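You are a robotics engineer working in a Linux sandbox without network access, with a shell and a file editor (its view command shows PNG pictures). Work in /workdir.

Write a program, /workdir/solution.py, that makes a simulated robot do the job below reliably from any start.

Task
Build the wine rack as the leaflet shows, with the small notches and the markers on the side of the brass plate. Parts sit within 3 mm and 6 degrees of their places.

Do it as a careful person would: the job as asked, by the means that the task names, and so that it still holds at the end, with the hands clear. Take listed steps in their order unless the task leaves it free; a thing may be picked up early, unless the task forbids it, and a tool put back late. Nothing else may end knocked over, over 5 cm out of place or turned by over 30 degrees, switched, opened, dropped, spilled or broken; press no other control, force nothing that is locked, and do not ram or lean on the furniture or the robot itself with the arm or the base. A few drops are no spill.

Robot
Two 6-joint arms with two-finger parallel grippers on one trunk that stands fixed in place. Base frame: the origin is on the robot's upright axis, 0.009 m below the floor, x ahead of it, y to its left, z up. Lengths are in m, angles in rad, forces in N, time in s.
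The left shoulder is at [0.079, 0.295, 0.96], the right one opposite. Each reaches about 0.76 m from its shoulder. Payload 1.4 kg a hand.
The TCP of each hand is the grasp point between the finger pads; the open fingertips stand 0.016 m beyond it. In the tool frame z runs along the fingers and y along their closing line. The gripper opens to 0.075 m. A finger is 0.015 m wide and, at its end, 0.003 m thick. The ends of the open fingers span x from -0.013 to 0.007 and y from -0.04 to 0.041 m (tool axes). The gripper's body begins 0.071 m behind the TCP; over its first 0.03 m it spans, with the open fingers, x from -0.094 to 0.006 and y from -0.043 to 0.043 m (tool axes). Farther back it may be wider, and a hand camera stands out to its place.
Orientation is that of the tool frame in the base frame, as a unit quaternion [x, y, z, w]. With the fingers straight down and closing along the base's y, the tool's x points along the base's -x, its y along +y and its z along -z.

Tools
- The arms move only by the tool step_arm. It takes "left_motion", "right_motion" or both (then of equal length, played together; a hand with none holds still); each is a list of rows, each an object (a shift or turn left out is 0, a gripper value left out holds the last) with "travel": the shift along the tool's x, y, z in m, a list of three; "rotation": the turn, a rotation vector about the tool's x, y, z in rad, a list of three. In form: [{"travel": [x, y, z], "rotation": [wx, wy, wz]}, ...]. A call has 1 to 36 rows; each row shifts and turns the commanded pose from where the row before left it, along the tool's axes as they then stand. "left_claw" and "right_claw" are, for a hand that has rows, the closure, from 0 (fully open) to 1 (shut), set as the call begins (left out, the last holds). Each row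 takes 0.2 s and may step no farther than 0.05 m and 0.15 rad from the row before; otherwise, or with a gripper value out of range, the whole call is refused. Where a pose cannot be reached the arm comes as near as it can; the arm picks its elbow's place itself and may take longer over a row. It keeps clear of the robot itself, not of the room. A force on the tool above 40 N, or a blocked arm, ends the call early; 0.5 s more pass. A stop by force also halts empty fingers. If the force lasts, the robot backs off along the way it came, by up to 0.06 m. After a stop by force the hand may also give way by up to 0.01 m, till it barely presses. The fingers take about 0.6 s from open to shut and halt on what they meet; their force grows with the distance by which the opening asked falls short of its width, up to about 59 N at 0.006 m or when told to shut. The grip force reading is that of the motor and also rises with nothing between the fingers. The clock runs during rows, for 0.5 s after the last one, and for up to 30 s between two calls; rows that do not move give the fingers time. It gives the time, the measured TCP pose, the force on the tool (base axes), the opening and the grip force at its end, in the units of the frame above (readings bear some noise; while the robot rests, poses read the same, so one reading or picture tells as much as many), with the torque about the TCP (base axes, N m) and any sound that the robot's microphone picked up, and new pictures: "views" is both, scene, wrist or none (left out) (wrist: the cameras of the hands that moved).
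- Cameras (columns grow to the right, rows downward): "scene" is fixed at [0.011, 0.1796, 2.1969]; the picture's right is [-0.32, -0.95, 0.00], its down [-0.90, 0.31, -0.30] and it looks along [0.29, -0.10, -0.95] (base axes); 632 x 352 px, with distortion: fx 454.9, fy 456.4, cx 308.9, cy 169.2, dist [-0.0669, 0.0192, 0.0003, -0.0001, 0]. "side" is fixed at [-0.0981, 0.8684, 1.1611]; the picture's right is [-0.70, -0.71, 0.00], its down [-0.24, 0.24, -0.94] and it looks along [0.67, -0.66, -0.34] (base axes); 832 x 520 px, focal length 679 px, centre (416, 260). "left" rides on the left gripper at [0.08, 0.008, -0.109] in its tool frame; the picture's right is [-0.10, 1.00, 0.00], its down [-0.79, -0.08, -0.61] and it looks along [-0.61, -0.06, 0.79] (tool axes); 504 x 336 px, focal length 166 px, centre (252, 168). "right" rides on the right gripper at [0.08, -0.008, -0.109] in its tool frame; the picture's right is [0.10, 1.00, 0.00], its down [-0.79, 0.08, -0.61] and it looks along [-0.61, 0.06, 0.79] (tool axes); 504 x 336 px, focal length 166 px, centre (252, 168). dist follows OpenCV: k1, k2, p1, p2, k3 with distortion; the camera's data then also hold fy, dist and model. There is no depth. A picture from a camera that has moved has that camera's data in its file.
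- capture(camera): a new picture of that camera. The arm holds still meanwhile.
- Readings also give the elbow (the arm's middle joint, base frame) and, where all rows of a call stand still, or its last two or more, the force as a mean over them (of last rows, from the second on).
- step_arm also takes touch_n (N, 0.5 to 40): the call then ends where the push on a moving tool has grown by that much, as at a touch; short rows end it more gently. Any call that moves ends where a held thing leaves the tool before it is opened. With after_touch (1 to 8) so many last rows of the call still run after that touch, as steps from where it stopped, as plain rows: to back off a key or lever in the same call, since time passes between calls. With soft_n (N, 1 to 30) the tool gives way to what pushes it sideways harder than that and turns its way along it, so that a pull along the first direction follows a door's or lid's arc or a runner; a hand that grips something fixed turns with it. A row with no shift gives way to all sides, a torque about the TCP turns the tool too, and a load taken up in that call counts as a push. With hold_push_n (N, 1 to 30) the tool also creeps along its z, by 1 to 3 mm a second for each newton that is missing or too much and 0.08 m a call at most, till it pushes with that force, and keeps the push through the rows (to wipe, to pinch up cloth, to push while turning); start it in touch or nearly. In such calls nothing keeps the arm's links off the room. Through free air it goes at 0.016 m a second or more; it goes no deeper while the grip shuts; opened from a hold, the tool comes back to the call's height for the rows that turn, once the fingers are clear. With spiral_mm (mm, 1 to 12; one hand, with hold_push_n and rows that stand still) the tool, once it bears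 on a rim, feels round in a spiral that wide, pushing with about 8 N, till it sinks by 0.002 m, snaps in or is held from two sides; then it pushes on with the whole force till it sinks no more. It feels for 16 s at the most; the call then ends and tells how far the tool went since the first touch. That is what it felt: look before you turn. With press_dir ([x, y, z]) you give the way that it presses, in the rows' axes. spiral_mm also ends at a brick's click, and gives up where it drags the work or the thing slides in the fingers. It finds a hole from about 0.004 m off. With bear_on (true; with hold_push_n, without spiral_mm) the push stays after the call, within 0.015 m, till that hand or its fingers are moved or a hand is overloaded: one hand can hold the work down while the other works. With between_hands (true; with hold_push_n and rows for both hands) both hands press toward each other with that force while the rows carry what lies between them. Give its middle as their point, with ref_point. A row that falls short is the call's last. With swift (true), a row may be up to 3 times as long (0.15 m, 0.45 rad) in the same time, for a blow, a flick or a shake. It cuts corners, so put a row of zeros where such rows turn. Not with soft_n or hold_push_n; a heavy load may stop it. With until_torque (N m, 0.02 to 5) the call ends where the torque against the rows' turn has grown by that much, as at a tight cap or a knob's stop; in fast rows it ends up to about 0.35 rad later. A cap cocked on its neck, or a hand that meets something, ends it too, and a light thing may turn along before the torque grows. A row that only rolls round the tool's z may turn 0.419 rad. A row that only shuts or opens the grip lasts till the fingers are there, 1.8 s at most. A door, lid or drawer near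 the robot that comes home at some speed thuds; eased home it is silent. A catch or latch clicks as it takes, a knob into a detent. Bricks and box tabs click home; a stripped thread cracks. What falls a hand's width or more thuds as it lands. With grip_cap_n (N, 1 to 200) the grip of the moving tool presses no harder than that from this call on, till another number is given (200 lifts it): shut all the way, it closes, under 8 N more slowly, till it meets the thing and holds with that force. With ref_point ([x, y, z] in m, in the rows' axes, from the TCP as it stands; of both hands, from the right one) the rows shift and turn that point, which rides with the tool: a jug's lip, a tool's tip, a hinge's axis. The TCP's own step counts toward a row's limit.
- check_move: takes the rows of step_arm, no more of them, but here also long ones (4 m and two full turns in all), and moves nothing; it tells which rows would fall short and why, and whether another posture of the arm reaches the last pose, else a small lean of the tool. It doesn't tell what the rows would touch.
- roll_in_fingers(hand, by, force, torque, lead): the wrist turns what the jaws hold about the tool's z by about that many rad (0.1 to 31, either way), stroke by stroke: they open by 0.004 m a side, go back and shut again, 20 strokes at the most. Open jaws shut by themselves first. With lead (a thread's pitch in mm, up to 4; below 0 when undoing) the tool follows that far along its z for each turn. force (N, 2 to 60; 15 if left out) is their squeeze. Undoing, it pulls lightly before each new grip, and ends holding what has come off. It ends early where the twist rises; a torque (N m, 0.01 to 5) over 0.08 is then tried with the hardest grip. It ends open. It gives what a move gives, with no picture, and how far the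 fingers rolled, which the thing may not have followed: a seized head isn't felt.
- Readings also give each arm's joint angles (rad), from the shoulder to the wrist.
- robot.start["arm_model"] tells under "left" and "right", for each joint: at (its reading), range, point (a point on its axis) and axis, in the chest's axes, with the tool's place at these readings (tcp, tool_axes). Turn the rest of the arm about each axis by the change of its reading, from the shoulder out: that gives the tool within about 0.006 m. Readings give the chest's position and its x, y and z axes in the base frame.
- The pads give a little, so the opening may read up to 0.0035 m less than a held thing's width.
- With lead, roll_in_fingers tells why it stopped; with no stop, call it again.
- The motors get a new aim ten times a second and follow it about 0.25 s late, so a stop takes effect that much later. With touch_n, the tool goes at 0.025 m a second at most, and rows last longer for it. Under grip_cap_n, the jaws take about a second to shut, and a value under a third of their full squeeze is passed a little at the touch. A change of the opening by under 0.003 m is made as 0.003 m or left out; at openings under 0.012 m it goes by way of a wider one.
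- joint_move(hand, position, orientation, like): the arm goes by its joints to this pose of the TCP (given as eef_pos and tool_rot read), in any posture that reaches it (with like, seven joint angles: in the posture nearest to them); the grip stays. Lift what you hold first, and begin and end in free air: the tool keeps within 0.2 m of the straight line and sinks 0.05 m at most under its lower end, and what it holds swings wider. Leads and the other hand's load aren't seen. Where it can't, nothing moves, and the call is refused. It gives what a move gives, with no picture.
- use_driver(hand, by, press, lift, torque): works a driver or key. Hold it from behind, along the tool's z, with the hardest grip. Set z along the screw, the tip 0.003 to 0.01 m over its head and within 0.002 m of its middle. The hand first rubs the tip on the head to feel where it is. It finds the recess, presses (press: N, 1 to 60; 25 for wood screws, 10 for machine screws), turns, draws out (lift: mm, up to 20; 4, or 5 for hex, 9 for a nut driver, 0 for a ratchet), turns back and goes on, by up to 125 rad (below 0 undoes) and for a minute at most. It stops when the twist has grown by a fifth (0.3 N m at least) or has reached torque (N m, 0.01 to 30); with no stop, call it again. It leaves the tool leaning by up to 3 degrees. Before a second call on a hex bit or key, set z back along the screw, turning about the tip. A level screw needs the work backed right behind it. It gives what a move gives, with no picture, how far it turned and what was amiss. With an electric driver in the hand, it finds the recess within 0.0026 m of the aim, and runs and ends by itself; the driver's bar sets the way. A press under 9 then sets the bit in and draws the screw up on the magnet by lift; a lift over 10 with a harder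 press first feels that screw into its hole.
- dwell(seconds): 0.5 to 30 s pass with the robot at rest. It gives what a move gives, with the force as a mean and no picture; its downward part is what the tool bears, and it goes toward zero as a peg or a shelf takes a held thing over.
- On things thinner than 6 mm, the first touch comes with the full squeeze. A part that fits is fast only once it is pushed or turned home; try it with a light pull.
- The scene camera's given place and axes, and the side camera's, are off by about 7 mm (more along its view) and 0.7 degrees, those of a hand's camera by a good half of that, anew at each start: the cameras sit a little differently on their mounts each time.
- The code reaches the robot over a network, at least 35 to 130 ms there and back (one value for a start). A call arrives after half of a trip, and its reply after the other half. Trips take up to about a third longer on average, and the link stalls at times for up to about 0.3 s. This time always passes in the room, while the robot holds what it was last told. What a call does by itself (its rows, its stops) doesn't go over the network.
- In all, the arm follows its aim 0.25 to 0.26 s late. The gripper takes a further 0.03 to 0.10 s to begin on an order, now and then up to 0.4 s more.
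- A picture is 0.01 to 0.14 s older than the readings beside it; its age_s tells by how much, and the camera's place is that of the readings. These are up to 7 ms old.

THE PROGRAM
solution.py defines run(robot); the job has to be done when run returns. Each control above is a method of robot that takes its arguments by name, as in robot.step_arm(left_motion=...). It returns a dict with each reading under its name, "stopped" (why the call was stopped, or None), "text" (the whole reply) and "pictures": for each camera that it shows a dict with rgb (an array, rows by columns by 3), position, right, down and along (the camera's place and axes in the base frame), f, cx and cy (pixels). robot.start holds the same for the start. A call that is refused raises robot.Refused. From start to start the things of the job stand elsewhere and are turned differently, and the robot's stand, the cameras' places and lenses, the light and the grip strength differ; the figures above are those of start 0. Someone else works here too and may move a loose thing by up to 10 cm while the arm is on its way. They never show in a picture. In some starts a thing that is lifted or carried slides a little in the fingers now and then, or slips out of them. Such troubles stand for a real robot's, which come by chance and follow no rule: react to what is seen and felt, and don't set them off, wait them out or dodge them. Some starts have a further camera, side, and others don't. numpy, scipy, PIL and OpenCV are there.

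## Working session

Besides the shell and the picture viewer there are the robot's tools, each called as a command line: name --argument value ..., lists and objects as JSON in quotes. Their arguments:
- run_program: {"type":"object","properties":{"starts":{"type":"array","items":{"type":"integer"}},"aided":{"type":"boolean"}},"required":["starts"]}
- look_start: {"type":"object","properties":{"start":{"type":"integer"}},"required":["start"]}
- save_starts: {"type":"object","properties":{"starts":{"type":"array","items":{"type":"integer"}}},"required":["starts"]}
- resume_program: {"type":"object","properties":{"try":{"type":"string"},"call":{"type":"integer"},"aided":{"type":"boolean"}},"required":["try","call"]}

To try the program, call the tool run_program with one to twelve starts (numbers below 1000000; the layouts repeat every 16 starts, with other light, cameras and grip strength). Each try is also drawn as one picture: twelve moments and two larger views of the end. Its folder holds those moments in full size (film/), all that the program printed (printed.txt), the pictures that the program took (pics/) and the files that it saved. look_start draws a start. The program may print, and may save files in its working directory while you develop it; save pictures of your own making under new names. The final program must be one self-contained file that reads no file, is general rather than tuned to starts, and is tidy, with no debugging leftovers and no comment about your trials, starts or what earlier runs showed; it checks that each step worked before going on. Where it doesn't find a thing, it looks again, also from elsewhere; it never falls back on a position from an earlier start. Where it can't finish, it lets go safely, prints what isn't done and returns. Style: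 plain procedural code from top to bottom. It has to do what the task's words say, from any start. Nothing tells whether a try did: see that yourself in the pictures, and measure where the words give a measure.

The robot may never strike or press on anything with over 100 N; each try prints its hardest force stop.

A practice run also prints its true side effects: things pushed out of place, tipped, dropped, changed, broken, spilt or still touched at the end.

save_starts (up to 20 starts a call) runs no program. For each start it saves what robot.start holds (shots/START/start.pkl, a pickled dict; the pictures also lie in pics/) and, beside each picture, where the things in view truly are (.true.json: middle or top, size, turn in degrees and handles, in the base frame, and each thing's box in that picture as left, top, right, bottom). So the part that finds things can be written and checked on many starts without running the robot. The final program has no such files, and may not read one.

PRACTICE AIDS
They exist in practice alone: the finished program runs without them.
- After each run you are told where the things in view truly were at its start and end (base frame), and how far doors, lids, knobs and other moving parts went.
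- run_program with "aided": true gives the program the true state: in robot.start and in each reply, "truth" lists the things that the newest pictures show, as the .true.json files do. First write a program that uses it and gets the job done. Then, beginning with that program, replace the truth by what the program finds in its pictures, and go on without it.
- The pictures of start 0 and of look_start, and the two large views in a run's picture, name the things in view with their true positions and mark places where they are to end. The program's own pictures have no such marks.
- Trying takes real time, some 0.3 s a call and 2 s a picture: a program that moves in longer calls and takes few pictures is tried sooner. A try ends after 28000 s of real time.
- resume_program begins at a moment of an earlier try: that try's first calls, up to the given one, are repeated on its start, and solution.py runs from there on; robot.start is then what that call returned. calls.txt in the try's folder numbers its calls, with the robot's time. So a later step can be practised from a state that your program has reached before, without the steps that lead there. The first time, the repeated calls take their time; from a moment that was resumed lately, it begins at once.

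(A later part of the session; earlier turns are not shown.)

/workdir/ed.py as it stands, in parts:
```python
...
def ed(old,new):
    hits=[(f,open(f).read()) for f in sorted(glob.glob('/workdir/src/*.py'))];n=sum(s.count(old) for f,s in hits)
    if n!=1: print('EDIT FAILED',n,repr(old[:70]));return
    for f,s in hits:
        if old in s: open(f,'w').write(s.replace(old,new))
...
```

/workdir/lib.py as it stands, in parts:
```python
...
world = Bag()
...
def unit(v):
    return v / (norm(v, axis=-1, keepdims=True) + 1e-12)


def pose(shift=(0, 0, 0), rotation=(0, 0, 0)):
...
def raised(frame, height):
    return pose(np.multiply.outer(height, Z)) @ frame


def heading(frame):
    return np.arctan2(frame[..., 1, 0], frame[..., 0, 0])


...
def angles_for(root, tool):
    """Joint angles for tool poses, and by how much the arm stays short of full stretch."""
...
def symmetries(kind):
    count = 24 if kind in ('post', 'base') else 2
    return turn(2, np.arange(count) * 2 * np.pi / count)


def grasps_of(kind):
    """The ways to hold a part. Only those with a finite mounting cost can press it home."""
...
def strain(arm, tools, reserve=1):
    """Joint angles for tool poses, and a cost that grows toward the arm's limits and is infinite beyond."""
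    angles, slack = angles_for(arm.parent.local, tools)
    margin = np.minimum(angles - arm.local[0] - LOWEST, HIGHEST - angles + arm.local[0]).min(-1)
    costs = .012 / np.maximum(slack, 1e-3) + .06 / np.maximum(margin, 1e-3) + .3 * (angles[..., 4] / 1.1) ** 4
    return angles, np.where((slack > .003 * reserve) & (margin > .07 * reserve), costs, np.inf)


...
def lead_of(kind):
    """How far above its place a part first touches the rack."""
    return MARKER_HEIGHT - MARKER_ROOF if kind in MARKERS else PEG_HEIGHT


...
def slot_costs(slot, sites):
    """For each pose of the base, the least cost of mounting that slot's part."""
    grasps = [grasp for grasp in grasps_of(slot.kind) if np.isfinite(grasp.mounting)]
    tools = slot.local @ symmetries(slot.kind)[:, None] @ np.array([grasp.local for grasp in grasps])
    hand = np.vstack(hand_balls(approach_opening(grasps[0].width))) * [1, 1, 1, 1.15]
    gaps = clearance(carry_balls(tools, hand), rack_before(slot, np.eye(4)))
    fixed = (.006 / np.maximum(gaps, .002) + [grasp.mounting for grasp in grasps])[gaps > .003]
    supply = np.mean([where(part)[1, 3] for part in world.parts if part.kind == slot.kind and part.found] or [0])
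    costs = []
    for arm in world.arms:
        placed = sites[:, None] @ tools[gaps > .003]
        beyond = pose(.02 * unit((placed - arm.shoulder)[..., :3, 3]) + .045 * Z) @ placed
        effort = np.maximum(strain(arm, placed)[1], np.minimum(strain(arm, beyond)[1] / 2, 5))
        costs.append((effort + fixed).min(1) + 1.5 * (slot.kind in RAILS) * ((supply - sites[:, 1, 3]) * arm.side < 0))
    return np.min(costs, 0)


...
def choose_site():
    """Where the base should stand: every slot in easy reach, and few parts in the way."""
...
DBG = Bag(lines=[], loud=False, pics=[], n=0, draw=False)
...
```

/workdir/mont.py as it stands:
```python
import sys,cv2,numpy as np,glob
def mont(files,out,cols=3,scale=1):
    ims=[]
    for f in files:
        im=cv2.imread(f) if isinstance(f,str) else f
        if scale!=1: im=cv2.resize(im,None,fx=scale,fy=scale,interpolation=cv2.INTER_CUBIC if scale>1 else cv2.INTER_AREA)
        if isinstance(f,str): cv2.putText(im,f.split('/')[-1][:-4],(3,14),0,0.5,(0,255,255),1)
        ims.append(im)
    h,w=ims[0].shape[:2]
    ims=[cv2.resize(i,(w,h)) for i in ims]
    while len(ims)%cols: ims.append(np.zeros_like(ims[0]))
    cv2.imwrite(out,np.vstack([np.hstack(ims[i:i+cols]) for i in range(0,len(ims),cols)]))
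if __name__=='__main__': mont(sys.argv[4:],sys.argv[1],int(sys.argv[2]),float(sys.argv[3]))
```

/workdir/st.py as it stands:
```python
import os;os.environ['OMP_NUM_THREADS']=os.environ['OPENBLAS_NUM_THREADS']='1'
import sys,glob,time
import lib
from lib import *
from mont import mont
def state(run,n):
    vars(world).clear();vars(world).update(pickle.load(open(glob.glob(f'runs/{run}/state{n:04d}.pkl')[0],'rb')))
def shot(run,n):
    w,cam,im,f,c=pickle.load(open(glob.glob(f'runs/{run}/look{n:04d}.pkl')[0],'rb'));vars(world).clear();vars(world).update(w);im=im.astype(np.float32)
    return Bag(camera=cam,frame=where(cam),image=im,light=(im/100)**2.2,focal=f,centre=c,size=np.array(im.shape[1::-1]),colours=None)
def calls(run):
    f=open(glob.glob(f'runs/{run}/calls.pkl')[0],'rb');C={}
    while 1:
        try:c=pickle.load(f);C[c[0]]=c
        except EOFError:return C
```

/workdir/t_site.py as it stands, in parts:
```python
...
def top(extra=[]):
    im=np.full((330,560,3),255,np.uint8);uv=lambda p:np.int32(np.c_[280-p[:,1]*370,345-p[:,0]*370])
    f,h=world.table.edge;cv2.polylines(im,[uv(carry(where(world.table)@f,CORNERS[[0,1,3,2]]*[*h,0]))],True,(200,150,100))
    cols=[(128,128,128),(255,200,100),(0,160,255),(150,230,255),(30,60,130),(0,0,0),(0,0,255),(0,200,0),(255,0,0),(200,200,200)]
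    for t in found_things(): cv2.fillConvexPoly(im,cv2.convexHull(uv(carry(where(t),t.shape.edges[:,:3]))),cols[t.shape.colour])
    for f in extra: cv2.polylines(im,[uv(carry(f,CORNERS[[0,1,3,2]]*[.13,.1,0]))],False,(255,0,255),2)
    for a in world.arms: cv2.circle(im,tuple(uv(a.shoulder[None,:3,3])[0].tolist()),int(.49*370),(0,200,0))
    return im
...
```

```bash
cd /workdir && grep -E "site|here|slid|SLIDE" runs/019_start46/log.txt; tail -5 runs/019_start46/log.txt; grep -h -E "\] site" runs/019*/log.txt | cut -c1-220; grep -h -E "\] here" runs/019*/log.txt | awk '{printf "%s %s | ", $3,$4}'; cat t_site.py; cat src/e_find.py
```

```text
[36] site [ 0.552  0.079  0.746  0.    -0.001 -1.54 ] [ 0.39   0.125  0.746  0.     0.    -1.54 ] 4.351 [0.8 0.8 0.7 0.5 0.5 0.5 0.7 0.6 0.5 0.7 0.5 0.6 0.6 0.8 0.8 1.2 0.9 0.5 0.7]
[36] here inf 2.265
[60] here inf 8.602
[83] here inf 8.597
[106] here inf 8.594
[130] here inf 8.594
[154] here inf 8.59
[154] SLIDE [(0, 12, 22), (2, 12, 24)]
[186] slid [ 0.009  0.005  0.001  0.     0.    -0.105]
[186] here 8.731 8.585
[672]    held post11 s15 m0.71 t0.78 [-11.5  -0.   40.3] [ 0.268  0.007 -0.963]
[672] pressed 6 [-1.2  0.6 -2.2 -4.7 -0.9 -4.3]
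[677] MOUNTED post11 [ 0.6 -0.  -0. ] 0.8624
[677] STATE real 2106s cpu 89s
[677] STATE real 2106s cpu 89s
[36] site [ 0.558  0.144  0.747  0.    -0.001 -1.412] [ 0.405  0.1    0.747  0.     0.    -1.282] 5.332 [0.8 0.8 0.7 0.5 0.6 0.6 0.8 0.6 0.6 0.8 0.6 0.7 0.6 0.9 1.1 1.4 0.9 0.6 0.8]
[36] site [ 0.579  0.064  0.745  0.001 -0.001 -1.329] [ 0.405  0.025  0.745  0.     0.    -1.329] 4.491 [0.7 0.8 0.7 0.5 0.6 0.5 0.7 0.5 0.6 0.8 0.6 0.6 0.6 0.8 0.8 1.1 0.9 0.6 0.7]
[36] site [ 0.521  0.024  0.731  0.001 -0.001 -1.453] [ 0.345 -0.025  0.731  0.     0.    -1.453] 3.431 [0.6 0.8 0.7 0.5 0.5 0.5 0.5 0.3 0.5 0.7 0.5 0.6 0.5 0.6 0.4 0.8 0.8 0.6 0.5]
[36] site [ 0.617 -0.149  0.74   0.001 -0.003 -1.719] [ 0.42  -0.175  0.74  -0.    -0.    -1.85 ] 8.322 [0.6 2.3 0.7 0.5 0.7 0.5 0.5 0.3 2.  0.7 0.6 0.8 0.5 0.6 0.5 2.5 0.9 0.8 0.5]
[36] site [ 0.476 -0.014  0.733 -0.    -0.001 -1.699] [ 0.405 -0.     0.733  0.     0.    -1.306] 2.897 [0.7 0.8 0.7 0.5 0.5 0.5 0.7 0.4 0.6 0.8 0.5 0.6 0.6 0.7 0.6 0.8 0.9 0.5 0.6]
[36] site [ 0.606 -0.01   0.731  0.001 -0.001 -1.724] [ 0.45  -0.1    0.731  0.     0.    -0.677] 4.549 [0.7 0.9 0.7 0.5 0.6 0.6 0.8 0.4 0.6 0.7 0.6 0.6 0.6 0.9 0.6 1.1 1.  0.5 0.9]
[36] site [ 0.45  -0.086  0.743  0.    -0.001 -1.657] [ 0.375 -0.025  0.743  0.     0.    -1.133] 3.362 [0.6 0.8 0.7 0.5 0.5 0.5 0.6 0.4 0.5 0.7 0.6 0.6 0.6 0.7 0.7 0.7 0.9 0.7 0.6]
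[36] site [ 0.456  0.004  0.74   0.    -0.001 -1.763] [ 0.405  0.075  0.74   0.     0.    -1.239] 3.499 [0.8 0.8 0.7 0.5 0.5 0.5 0.8 0.5 0.5 0.7 0.5 0.6 0.6 0.9 0.8 0.8 0.9 0.5 0.7]
[36] site [ 0.555  0.024  0.741  0.    -0.001 -1.824] [ 0.465  0.025  0.741  0.     0.    -1.169] 7.332 [0.8 1.  0.8 0.5 0.6 0.6 1.  0.7 0.8 0.8 0.6 0.7 0.7 1.2 2.1 2.5 1.  0.7 1.2]
[36] site [ 0.494  0.012  0.737 -0.    -0.    -0.058] [ 0.42  -0.075  0.737  0.     0.    -0.581] 4.164 [0.7 0.8 0.7 0.5 0.5 0.6 0.8 0.4 0.5 0.8 0.6 0.6 0.6 0.9 0.6 0.7 1.  0.6 1.1]
[36] site [ 0.552  0.079  0.746  0.    -0.001 -1.54 ] [ 0.39   0.125  0.746  0.     0.    -1.54 ] 4.351 [0.8 0.8 0.7 0.5 0.5 0.5 0.7 0.6 0.5 0.7 0.5 0.6 0.6 0.8 0.8 1.2 0.9 0.5 0.7]
[36] site [ 0.485  0.152  0.749  0.001 -0.001 -1.451] [ 0.39   0.1    0.749  0.     0.    -1.189] 3.517 [0.8 0.8 0.7 0.5 0.5 0.5 0.7 0.5 0.5 0.7 0.6 0.6 0.6 0.8 0.9 0.8 0.9 0.6 0.7]
inf 2.875 | inf 2.973 | inf 2.967 | inf 3.049 | inf 3.484 | inf 3.043 | inf 3.04 | 3.384 2.919 | inf 2.385 | inf 2.381 | inf 2.383 | inf 2.382 | inf 2.379 | inf 2.386 | 2.906 2.346 | inf 1.666 | inf 1.675 | inf 1.68 | inf 1.679 | inf 1.678 | 1.758 1.681 | inf 5.436 | inf 5.426 | inf 5.394 | inf 5.409 | inf 5.396 | inf 5.389 | inf 5.349 | inf 5.341 | 5.457 5.385 | 5.352 5.458 | 22.89 1.935 | 23.09 1.951 | 23.01 1.965 | 22.94 1.967 | 22.93 1.961 | 1.99 1.958 | inf 2.473 | inf 2.458 | inf 2.473 | inf 2.489 | inf 2.503 | 2.688 2.482 | 11.45 2.79 | 11.47 2.804 | 2.879 2.804 | 17.16 1.962 | 17.12 1.965 | 17.11 1.965 | 17.07 1.966 | 17.09 1.944 | 17.06 1.944 | 1.926 1.939 | 21.71 2.118 | 21.85 2.128 | 21.64 2.148 | 21.63 2.149 | 21.63 2.145 | 2.204 2.149 | 2.191 2.202 | inf 5.557 | inf 5.658 | inf 5.549 | inf 5.78 | inf 5.824 | inf 5.917 | 11.46 5.862 | 11.5 5.823 | 11.5 5.84 | 11.53 5.934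 | 6.699 5.89 | inf 2.377 | inf 2.374 | inf 2.366 | inf 2.377 | inf 2.363 | 9.549 2.36 | 13.83 2.37 | 2.96 2.372 | inf 2.265 | inf 8.602 | inf 8.597 | inf 8.594 | inf 8.594 | inf 8.59 | 8.731 8.585 | inf 2.173 | inf 2.171 | inf 2.183 | inf 2.184 | inf 2.182 | inf 2.182 | 2.191 2.183 | from t_col import *
def prep(s):
    shots=restore(s);world.slots,world.reserved=rack_slots(),blocks_of([])
    for a in world.arms: a.sag=np.zeros(6);a.astray=False
    world.shapes={k:make_shape(k) for k in world.shapes}
    for t in world.things: t.misses=t.failures=0;t.shape=world.shapes[t.kind]
    if sum(brass_votes(v) for v in up_to_date([v for r,v in shots]))<0: world.base.local=world.base.local@turn(2,np.pi)
def top(extra=[]):
    im=np.full((330,560,3),255,np.uint8);uv=lambda p:np.int32(np.c_[280-p[:,1]*370,345-p[:,0]*370])
    f,h=world.table.edge;cv2.polylines(im,[uv(carry(where(world.table)@f,CORNERS[[0,1,3,2]]*[*h,0]))],True,(200,150,100))
    cols=[(128,128,128),(255,200,100),(0,160,255),(150,230,255),(30,60,130),(0,0,0),(0,0,255),(0,200,0),(255,0,0),(200,200,200)]
    for t in found_things(): cv2.fillConvexPoly(im,cv2.convexHull(uv(carry(where(t),t.shape.edges[:,:3]))),cols[t.shape.colour])
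    for f in extra: cv2.polylines(im,[uv(carry(f,CORNERS[[0,1,3,2]]*[.13,.1,0]))],False,(255,0,255),2)
    for a in world.arms: cv2.circle(im,tuple(uv(a.shoulder[None,:3,3])[0].tolist()),int(.49*370),(0,200,0))
    return im
if __name__=='__main__':
  ims=[]
  for s in range(16,32):
    prep(s);t=time.time();S=choose_site();print(s,f'{time.time()-t:.0f}s',S[:2,3],np.degrees(heading(S)).round(),DBG.lines[-1].split(']')[-2]);ims.append(top([S]))
  mont(ims,'v/a.png',4,.85)


# ---------------------------------------------------------------- finding things

def map_table(views):
    """Finds the rectangle of the table top."""
    xs, ys = np.arange(.05, 1.2, .01), np.arange(-.95, .95, .01)
    spots = lattice(xs, ys, (table_height(),))
    votes = 0
    for view in up_to_date(views):
        index = pixel_index(view, project(view, spots))
        votes = votes + (view.colours[TABLE][index] - .5) * ~view.hidden[index] * (1 if view.camera.parent else 3)
    mask = cv2.morphologyEx((votes > 0).reshape(len(xs), -1).astype(np.uint8), cv2.MORPH_OPEN, np.ones((3, 3), np.uint8))
    labels = cv2.connectedComponents(cv2.dilate(mask, np.ones((5, 5), np.uint8)))[1].ravel() * mask.ravel()
    top = spots[labels == np.bincount(labels[labels > 0]).argmax(), :2]
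    middle, size, angle = cv2.minAreaRect(top.astype(np.float32))
    world.table.edge = inv(where(world.table)) @ pose([*middle, 0], np.radians(angle) * Z), np.array(size) / 2


def table_margin(points):
    frame, half = where(world.table) @ world.table.edge[0], world.table.edge[1]
    return (half - abs((points - frame[:3, 3]) @ frame[:3, :2])).min(-1)


def table_spots(spacing, margin):
    spots = lattice(np.arange(.1, 1.1, spacing), np.arange(-.9, .9, spacing), (table_height(),))
    return spots[table_margin(spots) > margin]


def up_to_date(views):
    """Earlier views keep their place against the table when the estimate of the table shifts."""
    for view in views:
        view.frame = where(world.table) @ view.from_table
    return views


def resting_poses(thing, fallen):
    """The ways a thing can lie on the table, with its middle over the origin."""
    turns = [pose()]
    if fallen and thing.kind not in ('base', 'leaflet'):
        turns.append(turn(0, np.pi / 2))
    if fallen and thing.kind in MARKERS:
        turns += [turn(0, np.pi), turn(1, np.pi / 2)]
    corners = lattice(*zip(thing.shape.low, thing.shape.high))
    return [pose(-np.r_[carry(way, corners).mean(0)[:2], carry(way, corners)[:, 2].min()]) @ way for way in turns]


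def unexplained(view, colour):
    """For each pixel, how much it speaks for a thing of that colour that has not been found yet."""
    mask = view.hidden.astype(np.uint8)
    for thing in found_things():
        points = carry(where(thing), thing.shape.edges[:, :3])
        points = points[(points - view.frame[:3, 3]) @ view.frame[:3, 2] > .015]
        if len(points) and thing.shape.colour == colour:
            cv2.fillConvexPoly(mask, cv2.convexHull(np.round(project(view, points)).astype(np.int32)), 1)
    gain = (1.2 * view.colours[colour] - view.colours[TABLE] - .2) * (mask == 0)
    return gain, np.where(mask, .3 * ~view.hidden, 1)


def evidence(views, maps, points):
    total, count = 0, .3
    for view, (gain, weight) in zip(views, maps):
        index = pixel_index(view, project(view, points))
        total, count = total + gain[index], count + weight[index]
    return total / count


def best_cover(shape, rest, seeds, views, maps):
    """The pose near some seed points at which the shape's colour fills it and ends around it."""
    ring = np.clip(1.3 * turn(2, np.arange(16) * np.pi / 8)[:, :3, 0], -1, 1)
    ring *= carry(rest, shape.edges[:, :3]).max(0) + .014
    swing = .9 if shape.colour == PAPER else np.pi
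    guesses = np.c_[seeds[world.random.integers(len(seeds), size=3000)], world.random.uniform(-swing, swing, 3000)]
    for step in np.array([3, 2, 1.5, 1, .5, .3]) * (.004 + .04 * shape.high[1]):
        frames = pose(guesses[:, :3], guesses[:, 3:] * Z)
        inside = carry(frames @ rest, shape.inside)
        merits = np.where(table_margin(inside) > 0, evidence(views, maps, inside), -1).mean(1)
        merits -= .7 * np.maximum(evidence(views, maps, carry(frames, ring)) + .1, 0).mean(1)
        leaders = guesses[np.argsort(-merits)[:20]]
        scatter = world.random.normal(size=(400, 4)) * step * [1, 1, 0, .5 / norm(shape.high)]
        guesses = np.vstack([leaders, np.repeat(leaders, 20, 0) + scatter])
    return merits.max(), frames[merits.argmax()]


def detect(thing, views, fallen=False):
    """Seeks a thing all over the table by its colour, and accepts it where its edges show too."""
    maps = [unexplained(view, thing.shape.colour) for view in up_to_date(views)]
    spots = table_spots(.005 + .04 * thing.shape.high[1], .004)
    for attempt in range(5):
        trials = []
        for rest in resting_poses(thing, fallen):
            hints = evidence(views, maps, spots + carry(rest, thing.shape.inside).mean(0))
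            if hints.max() <= .15:
                continue
            merit, frame = best_cover(thing.shape, rest, spots[hints > max(.15, .3 * hints.max())], views, maps)
            quarters = (0, 1, 2, 3) if thing.kind in MARKERS else (0, 2)
            for quarter in quarters[:len(quarters) // 2 if rest[2, 2] > .9 else None] if merit > .1 else ():
                assume(thing, world.table, frame @ turn(2, quarter * np.pi / 2) @ rest, .5)
                polish(thing, views)
                trials.append((edge_support(thing, views), merit, where(thing)))
        thing.found = False
        if not trials:
            break
        support, merit, frame = max(trials, key=lambda trial: trial[0] + .3 * trial[1])
        debug('detect', thing.kind, support, merit, to_six(frame))  #D
        if support > .52 - .25 * merit:
            assume(thing, world.table, frame, .5)
            break
        spots = spots[norm(spots - carry(frame, thing.shape.middle) * [1, 1, 0] - table_height() * Z, axis=1) > .03]
    return thing.found


def polish(thing, views):
    """Slides and turns a thing on the table till its edges fit all the views."""
    for tolerances in ((3, 2, 1.5), (1.2, 1, .8)):
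        outlines = [outline(view, [thing]) for view in views]
        candidates = np.concatenate([edge_candidates(view, lines) for view, lines in zip(views, outlines)], 1)
        pivot, motion = pose(where(thing)[:3, 3]), np.zeros(6)
        slopes = np.vstack([lines.slopes for lines in outlines]) @ adjoint(pivot) * [1, 1, 0, 0, 0, 1]
        for tolerance in tolerances:
            offsets, trust = nearest_edges(candidates, slopes @ motion, tolerance)
            weighted = slopes.T * trust * np.concatenate([lines.weights for lines in outlines])
            motion = np.linalg.solve(weighted @ slopes + np.diag(np.repeat([1e4, 10], 3)), weighted @ offsets)
        thing.local = inv(where(world.table)) @ pivot @ from_six(motion) @ inv(pivot) @ where(thing)


def edge_support(thing, views):
    """The share of a thing's edges that the views show where they should be."""
    support, total = 0, 2
    for view in up_to_date(views):
        lines = outline(view, [thing])
        weights = lines.weights * (.3 + .7 * lines.rim)
        support, total = support + edge_presence(view, lines) @ weights, total + weights.sum()
    return support / total


def sort_rails(views):
    """The three rails that fit small notches best are the neck rails."""
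    rails, leanings = [part for part in world.parts if part.kind in RAILS], []
    for rail in rails:
        supports = []
        for kind in RAILS:
            rail.shape = world.shapes[kind]
            supports.append(edge_support(rail, views) if rail.found else 0)
        leanings.append(supports[1] - supports[0])
    debug('rails', np.sort(leanings))  #D
    for rank, index in enumerate(np.argsort(leanings)):
        rails[index].kind = list(RAILS)[rank // 3]
        rails[index].shape = world.shapes[rails[index].kind]


def plate_spots(side):
    """Points where the brass plate would be on one long edge of the base."""
    return carry(where(world.base), lattice(np.linspace(-.028, .028, 15), (side * .1,), (.007, .011, .015)))


def visible_pixels(view, points, normal):
    """How many pixels a square centimetre of surface at each point fills."""
    rays = points - view.frame[:3, 3]
    clear = (cast(found_things(), view.frame[:3, 3], rays)[0] > .999) & ~view.hidden[pixel_index(view, project(view, points))]
    return clear * 1e-4 * view.focal ** 2 * np.maximum(-rays @ normal, 0) / norm(rays, axis=1) ** 3


def brass_votes(view):
    """Pixels that speak for the plate being on the base's -y side, less those that speak for +y."""
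    votes = 0
    for side in (-1, 1):
        spots = plate_spots(side)
        tint = tints(view.image)[pixel_index(view, project(view, spots))] - view.camera.table_tint
        brassy = np.clip((-.08 - tint[:, 0] - tint[:, 1]) / .15, -1, 1)
        votes -= side * 8 * (brassy * visible_pixels(view, spots, side * where(world.base)[:3, 1])).mean()
    return votes


def study(shots):
    """Works out from the readings and views of a look round where the things are and how the arms err."""
    views = [view for reply, view in shots]
    balance_colours(views)

    def go_through():
        for reply, view in shots:
            take_readings(reply)
            observe(view)

    def expected_outline(reply, view):
        take_readings(reply)
        view.hidden = hidden_by_robot(view)
        return sum(outline(view, [thing]).weights.sum() ** .5 for thing in found_things())

    def detect_all(views):
        forget_certainty()
        map_table(views)
        for thing in world.things:
            thing.found = False
        for thing in world.things:
            if not detect(thing, views) and thing.kind in RAILS:
                thing.shape = world.shapes[next(kind for kind in RAILS if kind != thing.kind)]
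                detect(thing, views)

    for thing in world.things:
        thing.found = False
    take_readings(shots[0][0])
    observe(views[0])
    detect_all(views[:1])
    shots = shots[:1] + sorted(shots[1:], key=lambda shot: -expected_outline(*shot))
    go_through()
    sort_rails(views)
    go_through()
    detect_all(views)
    sort_rails(views)
    go_through()
    sort_rails(views)
```

```bash
cd /workdir && cat > t_s3.py <<'E'
from st import *
from t_site import top
ims=[]
for run,n in (('019_start46',36),('019_start46',60),('019_start46',677),('019_start36',36),('019_start43',36),('019_start32',36)):
    state(run,n);ims.append(top([world.site]))
    print(run,n,np.round([slot_costs(s,world.site[None])[0] for s in world.slots],1))
    slot=world.slots[15]
    grasps=[g for g in grasps_of(slot.kind) if np.isfinite(g.mounting)]
    tools=world.site@slot.local@symmetries(slot.kind)[:,None]@np.array([g.local for g in grasps])
    for arm in world.arms:
        print(arm.name,arm.local[0])
        a,c=strain(arm,tools);i=np.unravel_index((c+[g.mounting for g in grasps]).argmin(),c.shape)
        for h in (0,.039):
            a,sl=angles_for(arm.parent.local,raised(tools[i],h));print('  ',i[1],h,a-arm.local[0],round(sl,3),strain(arm,raised(tools[i],h))[1])
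mont(ims,'v/a.png',3,.85)
E
python3 t_s3.py
```

```text
019_start46 36 [0.8 0.8 0.7 0.5 0.5 0.5 0.7 0.6 0.5 0.7 0.5 0.6 0.6 0.8 0.8 1.2 0.9 0.5 0.7]
left [ 0.009  0.007  0.     0.049 -0.012  0.02 ]
   0 0 [-0.228  0.525 -0.368 -0.274 -0.269  1.811] 0.059 0.4867871554954846
   0 0.039 [-0.227  0.559 -0.578 -0.098 -0.269  1.809] 0.036 inf
right [-0.002  0.008  0.003  0.029  0.048  0.017]
   0 0 [ 0.702  1.107 -1.334  0.026  0.179 -2.277] -0.042 inf
   0 0.039 [ 0.701  1.047 -1.334  0.087  0.18  -2.277] -0.061 inf
019_start46 60 [0.8 0.8 0.7 0.5 0.5 0.5 0.7 0.6 0.5 0.7 0.5 0.6 0.6 0.8 0.8 5.2 0.9 0.5 0.7]
left [ 0.007  0.01   0.01   0.035 -0.013  0.025]
   0 0 [-0.225  0.535 -0.396 -0.254 -0.268  1.805] 0.056 0.5224036445506389
   0 0.039 [-0.224  0.57  -0.609 -0.077 -0.268  1.804] 0.034 inf
right [-0.     0.008  0.004  0.028  0.048  0.017]
   0 0 [ 0.7    1.107 -1.335  0.028  0.179 -2.278] -0.044 inf
   0 0.039 [ 0.699  1.046 -1.335  0.088  0.179 -2.277] -0.062 inf
019_start46 677 [0.8 0.8 0.7 0.5 0.6 0.5 0.7 0.6 0.5 0.7 0.5 0.6 0.6 0.8 0.8 5.2 0.9 0.5 0.7]
left [ 0.007  0.006  0.012  0.039 -0.012  0.024]
   0 0 [-0.252  0.631 -0.549 -0.176 -0.274  1.729] 0.04 0.8190621246157888
   0 0.039 [-0.252  0.691 -0.809  0.024 -0.274  1.728] 0.018 inf
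right [-0.001  0.004  0.003  0.032  0.045  0.021]
   11 0 [ 0.59   0.817 -0.888 -0.368  0.445  0.783] 0.013 1.1504423092096572
   11 0.039 [ 0.589  0.97  -1.333 -0.077  0.445  0.784] -0.009 inf
019_start36 36 [0.6 2.3 0.7 0.5 0.7 0.5 0.5 0.3 2.  0.7 0.6 0.8 0.5 0.6 0.5 2.5 0.9 0.8 0.5]
left [ 0.008  0.005  0.    -0.007 -0.004 -0.026]
   0 0 [-0.957  1.236 -1.331  0.275  0.211 -0.857] -0.236 inf
   0 0.039 [-0.957  1.188 -1.331  0.323  0.211 -0.858] -0.25 inf
right [ 0.002 -0.001 -0.     0.011  0.004 -0.014]
   6 0 [ 0.123  0.546 -0.435 -0.354  0.503  1.118] 0.051 0.45342959718310233
   6 0.039 [ 0.123  0.594 -0.67  -0.167  0.503  1.118] 0.028 1.0016303125772816
019_start43 36 [0.8 1.  0.8 0.5 0.6 0.6 1.  0.7 0.8 0.8 0.6 0.7 0.7 1.2 2.1 2.5 1.  0.7 1.2]
left [ 0.002 -0.003  0.002 -0.01   0.037 -0.015]
   7 0 [-0.366  0.787 -0.77  -0.528 -0.524 -0.655] 0.02 0.730764822886251
   7 0.039 [-0.365  0.996 -1.333 -0.174 -0.524 -0.655] -0.0 inf
right [-0.003  0.002 -0.    -0.097  0.029  0.051]
   0 0 [ 0.473  1.17  -1.33   0.244  0.253 -1.693] -0.116 inf
   0 0.039 [ 0.473  1.115 -1.33   0.299  0.253 -1.692] -0.132 inf
019_start32 36 [0.8 0.8 0.7 0.5 0.6 0.6 0.8 0.6 0.6 0.8 0.6 0.7 0.6 0.9 1.1 1.4 0.9 0.6 0.8]
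left [ 0.005  0.001 -0.003 -0.069 -0.003  0.019]
   7 0 [-0.254  0.54  -0.412 -0.467 -0.593 -0.922] 0.053 0.39908490904722943
   7 0.039 [-0.253  0.582 -0.636 -0.284 -0.593 -0.923] 0.031 0.6863153954427931
right [-0.004  0.003  0.004 -0.009  0.026  0.02 ]
   0 0 [ 0.643  1.136 -1.334  0.118  0.249 -1.954] -0.078 inf
   0 0.039 [ 0.642  1.079 -1.334  0.175  0.249 -1.953] -0.096 inf
```

View /workdir/v/a.png

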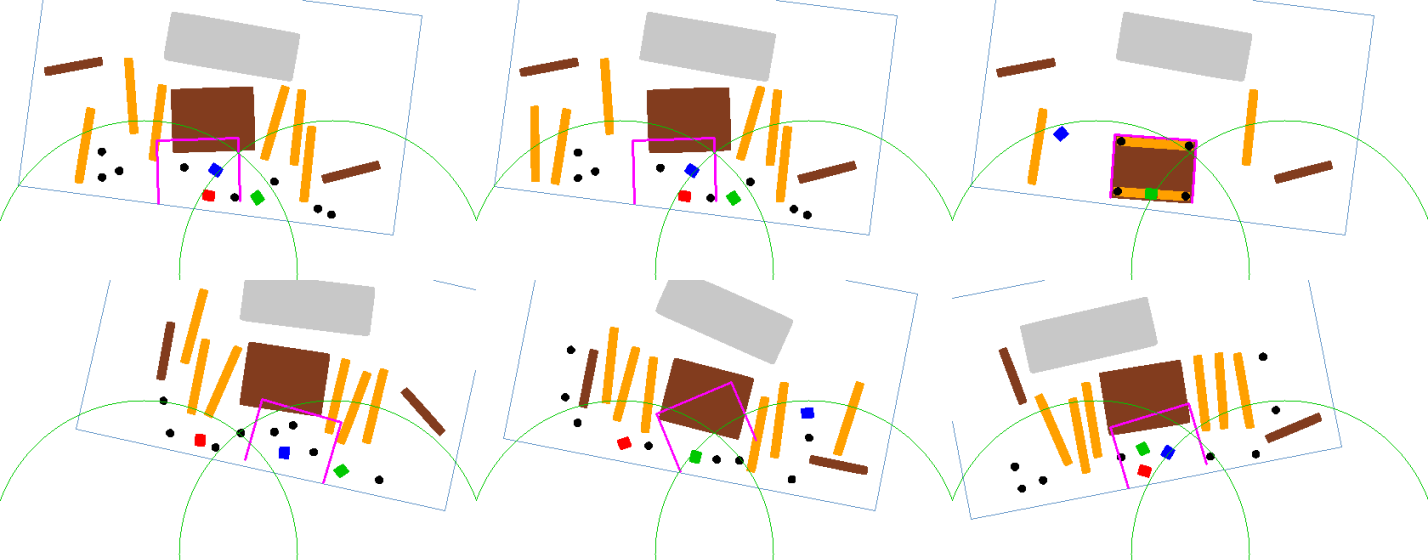

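```bash
cd /workdir && cat ed.py build.py dry.sh && cat > e1.py <<'E'
from ed import *
ed('''        beyond = pose(.02 * unit((placed - arm.shoulder)[..., :3, 3]) + .045 * Z) @ placed
        effort = np.maximum(strain(arm, placed)[1], np.minimum(strain(arm, beyond)[1] / 2, 5))
''','''        outward = unit((placed - arm.shoulder)[..., :3, 3] * [1, 1, 0])
        above, *beyond = (strain(arm, pose(spare * outward + (lead_of(slot.kind) + .027) * Z) @ placed)[1]
                          for spare in (0, .012, .024, .036))
        effort = np.maximum(strain(arm, placed)[1], above / 2) + np.isinf(beyond).sum(0)
''')
ed('"""For each pose of the base, the least cost of mounting that slot\'s part."""','"""For each pose of the base, the least cost of mounting that slot\'s part, which grows as spare reach runs out."""')
E
python3 e1.py && python3 build.py && cat > t_s3.py <<'E'
from st import *
from t_site import top
ims=[]
for d in sorted(glob.glob('runs/019*'))+['runs/018_start%d'%n for n in (34,39,26,28)]:
    n=min(int(f[-8:-4]) for f in glob.glob(d+'/state*'));state(d[5:],n);old=world.site;t=time.time()
    oc=np.round([slot_costs(s,old[None])[0] for s in world.slots[-5:]],1)
    S=choose_site();ims.append(top([old,S]))
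    print(d[-2:],f'{time.time()-t:.0f}s',old[:2,3],np.degrees(heading(old)).round(),oc,S[:2,3],np.degrees(heading(S)).round(),np.round([slot_costs(s,S[None])[0] for s in world.slots[-5:]],1),DBG.lines[-1].split(']')[-2][:7])
mont(ims,'v/a.png',4,.7)
E
python3 t_s3.py
```

```text
"""edit helper: ed(old,new) finds the one src file containing old"""
import glob
def ed(old,new):
    hits=[(f,open(f).read()) for f in sorted(glob.glob('/workdir/src/*.py'))];n=sum(s.count(old) for f,s in hits)
    if n!=1: print('EDIT FAILED',n,repr(old[:70]));return
    for f,s in hits:
        if old in s: open(f,'w').write(s.replace(old,new))
def fn(new):
    """replace the top-level function(s) of the same name"""
    import re
    for part in re.split(r'\n\n\n(?=def )',new.strip('\n')):
        name=re.match(r'def (\w+)',part).group(1)
        for f in sorted(glob.glob('/workdir/src/*.py')):
            s=open(f).read();m=re.search(r'^def '+name+r'\(.*?(?=\n\n\n|\n?\Z)',s,re.S|re.M)
            if m: open(f,'w').write(s[:m.start()]+part+s[m.end():]);last=(f,part);break
        else:
            f,p=last;s=open(f).read();open(f,'w').write(s.replace(p,p+'\n\n\n'+part));last=(f,part);print('added',name)
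def rm(*names):
    import re
    for name in names:
        for f in sorted(glob.glob('/workdir/src/*.py')):
            s=open(f).read();m=re.search(r'^def '+name+r'\(.*?(\n\n\n|\Z)',s,re.S|re.M)
            if m: open(f,'w').write((s[:m.start()]+s[m.end():]).rstrip('\n')+'\n')
"""python3 build.py [final] -> solution.py ; always writes lib.py (debug version)"""
import sys,glob
fs=sorted(glob.glob('/workdir/src/*.py'))
full=''.join(open(f).read() for f in fs)
open('/workdir/lib.py','w').write(full)
if 'final' in sys.argv:
    full=''.join(l for f in fs if '/z_' not in f for l in open(f) if not l.rstrip().endswith('#D'))
for a in sys.argv[1:]:
    if a.endswith('.py'): full+=open(a).read()
open('/workdir/solution.py','w').write(full)
python3 build.py; (python3 t_dry.py 16 17 18 19 20 21 22 23 > v/o1.txt &  python3 t_dry.py 24 25 26 27 28 29 30 31 > v/o2.txt; wait); cat v/o1.txt v/o2.txt | grep -v "rack is built\|Not mounted" | tr -d "':,{}"
32 2s [0.405 0.1  ] -73.0 [0.9 1.9 0.9 0.6 0.7] [0.405 0.1  ] -73.0 [0.9 1.9 0.9 0.6 0.7]  5.616 
33 3s [0.405 0.025] -76.0 [0.8 1.8 0.9 0.6 0.6] [0.39 0.05] -76.0 [0.8 0.8 0.9 0.5 0.6]  4.593 
35 3s [ 0.345 -0.025] -83.0 [0.4 0.8 0.8 0.5 0.5] [ 0.345 -0.025] -83.0 [0.4 0.8 0.8 0.5 0.5]  3.425 
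36 2s [ 0.42  -0.175] -106.0 [0.5 2.4 0.9 0.8 0.5] [ 0.42  -0.175] -106.0 [0.5 2.4 0.9 0.8 0.5]  8.136 
37 3s [ 0.405 -0.   ] -75.0 [0.6 0.8 0.9 0.5 0.6] [ 0.405 -0.   ] -75.0 [0.6 0.8 0.9 0.5 0.6]  2.866 
38 2s [ 0.45 -0.1 ] -39.0 [0.5 1.7 1.  0.5 0.8] [ 0.45 -0.1 ] -39.0 [0.5 1.7 1.  0.5 0.8]  4.853 
40 3s [ 0.375 -0.025] -65.0 [0.6 0.7 0.9 0.7 0.5] [ 0.375 -0.025] -65.0 [0.6 0.7 0.9 0.7 0.5]  3.3 [0
41 3s [0.405 0.075] -71.0 [0.8 0.7 0.9 0.5 0.7] [0.405 0.075] -71.0 [0.8 0.7 0.9 0.5 0.7]  3.467 
43 2s [0.465 0.025] -67.0 [2.1 2.9 1.  0.7 1.7] [ 0.465 -0.   ] -44.0 [2.2 0.8 1.2 0.8 1.8]  7.324 
45 2s [ 0.42  -0.075] -33.0 [0.6 0.7 1.  0.6 0.8] [ 0.42  -0.075] -33.0 [0.6 0.7 1.  0.6 0.8]  4.008 
46 3s [0.39  0.125] -88.0 [0.8 1.9 0.9 0.5 0.7] [0.405 0.125] -81.0 [0.8 0.9 0.9 0.5 0.8]  4.284 
47 3s [0.39 0.1 ] -68.0 [0.8 0.7 0.9 0.6 0.7] [0.39 0.1 ] -68.0 [0.8 0.7 0.9 0.6 0.7]  3.454 
34 3s [0.435 0.05 ] -81.0 [0.8 2.  0.9 0.6 0.7] [0.435 0.05 ] -81.0 [0.8 2.  0.9 0.6 0.7]  5.317 
39 2s [0.435 0.05 ] -85.0 [0.6 3.2 0.9 0.6 0.6] [0.45  0.075] -77.0 [0.8 2.4 0.9 0.6 0.7]  6.556 
26 2s [0.405 0.075] -77.0 [0.8 0.8 0.9 0.5 0.7] [0.405 0.025] -77.0 [0.6 0.8 0.9 0.6 0.6]  4.818 
28 3s [0.315 0.075] -87.0 [0.5 0.7 0.9 0.5 0.6] [0.39  0.075] -80.0 [0.7 0.9 0.9 0.5 0.6]  3.388 
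```

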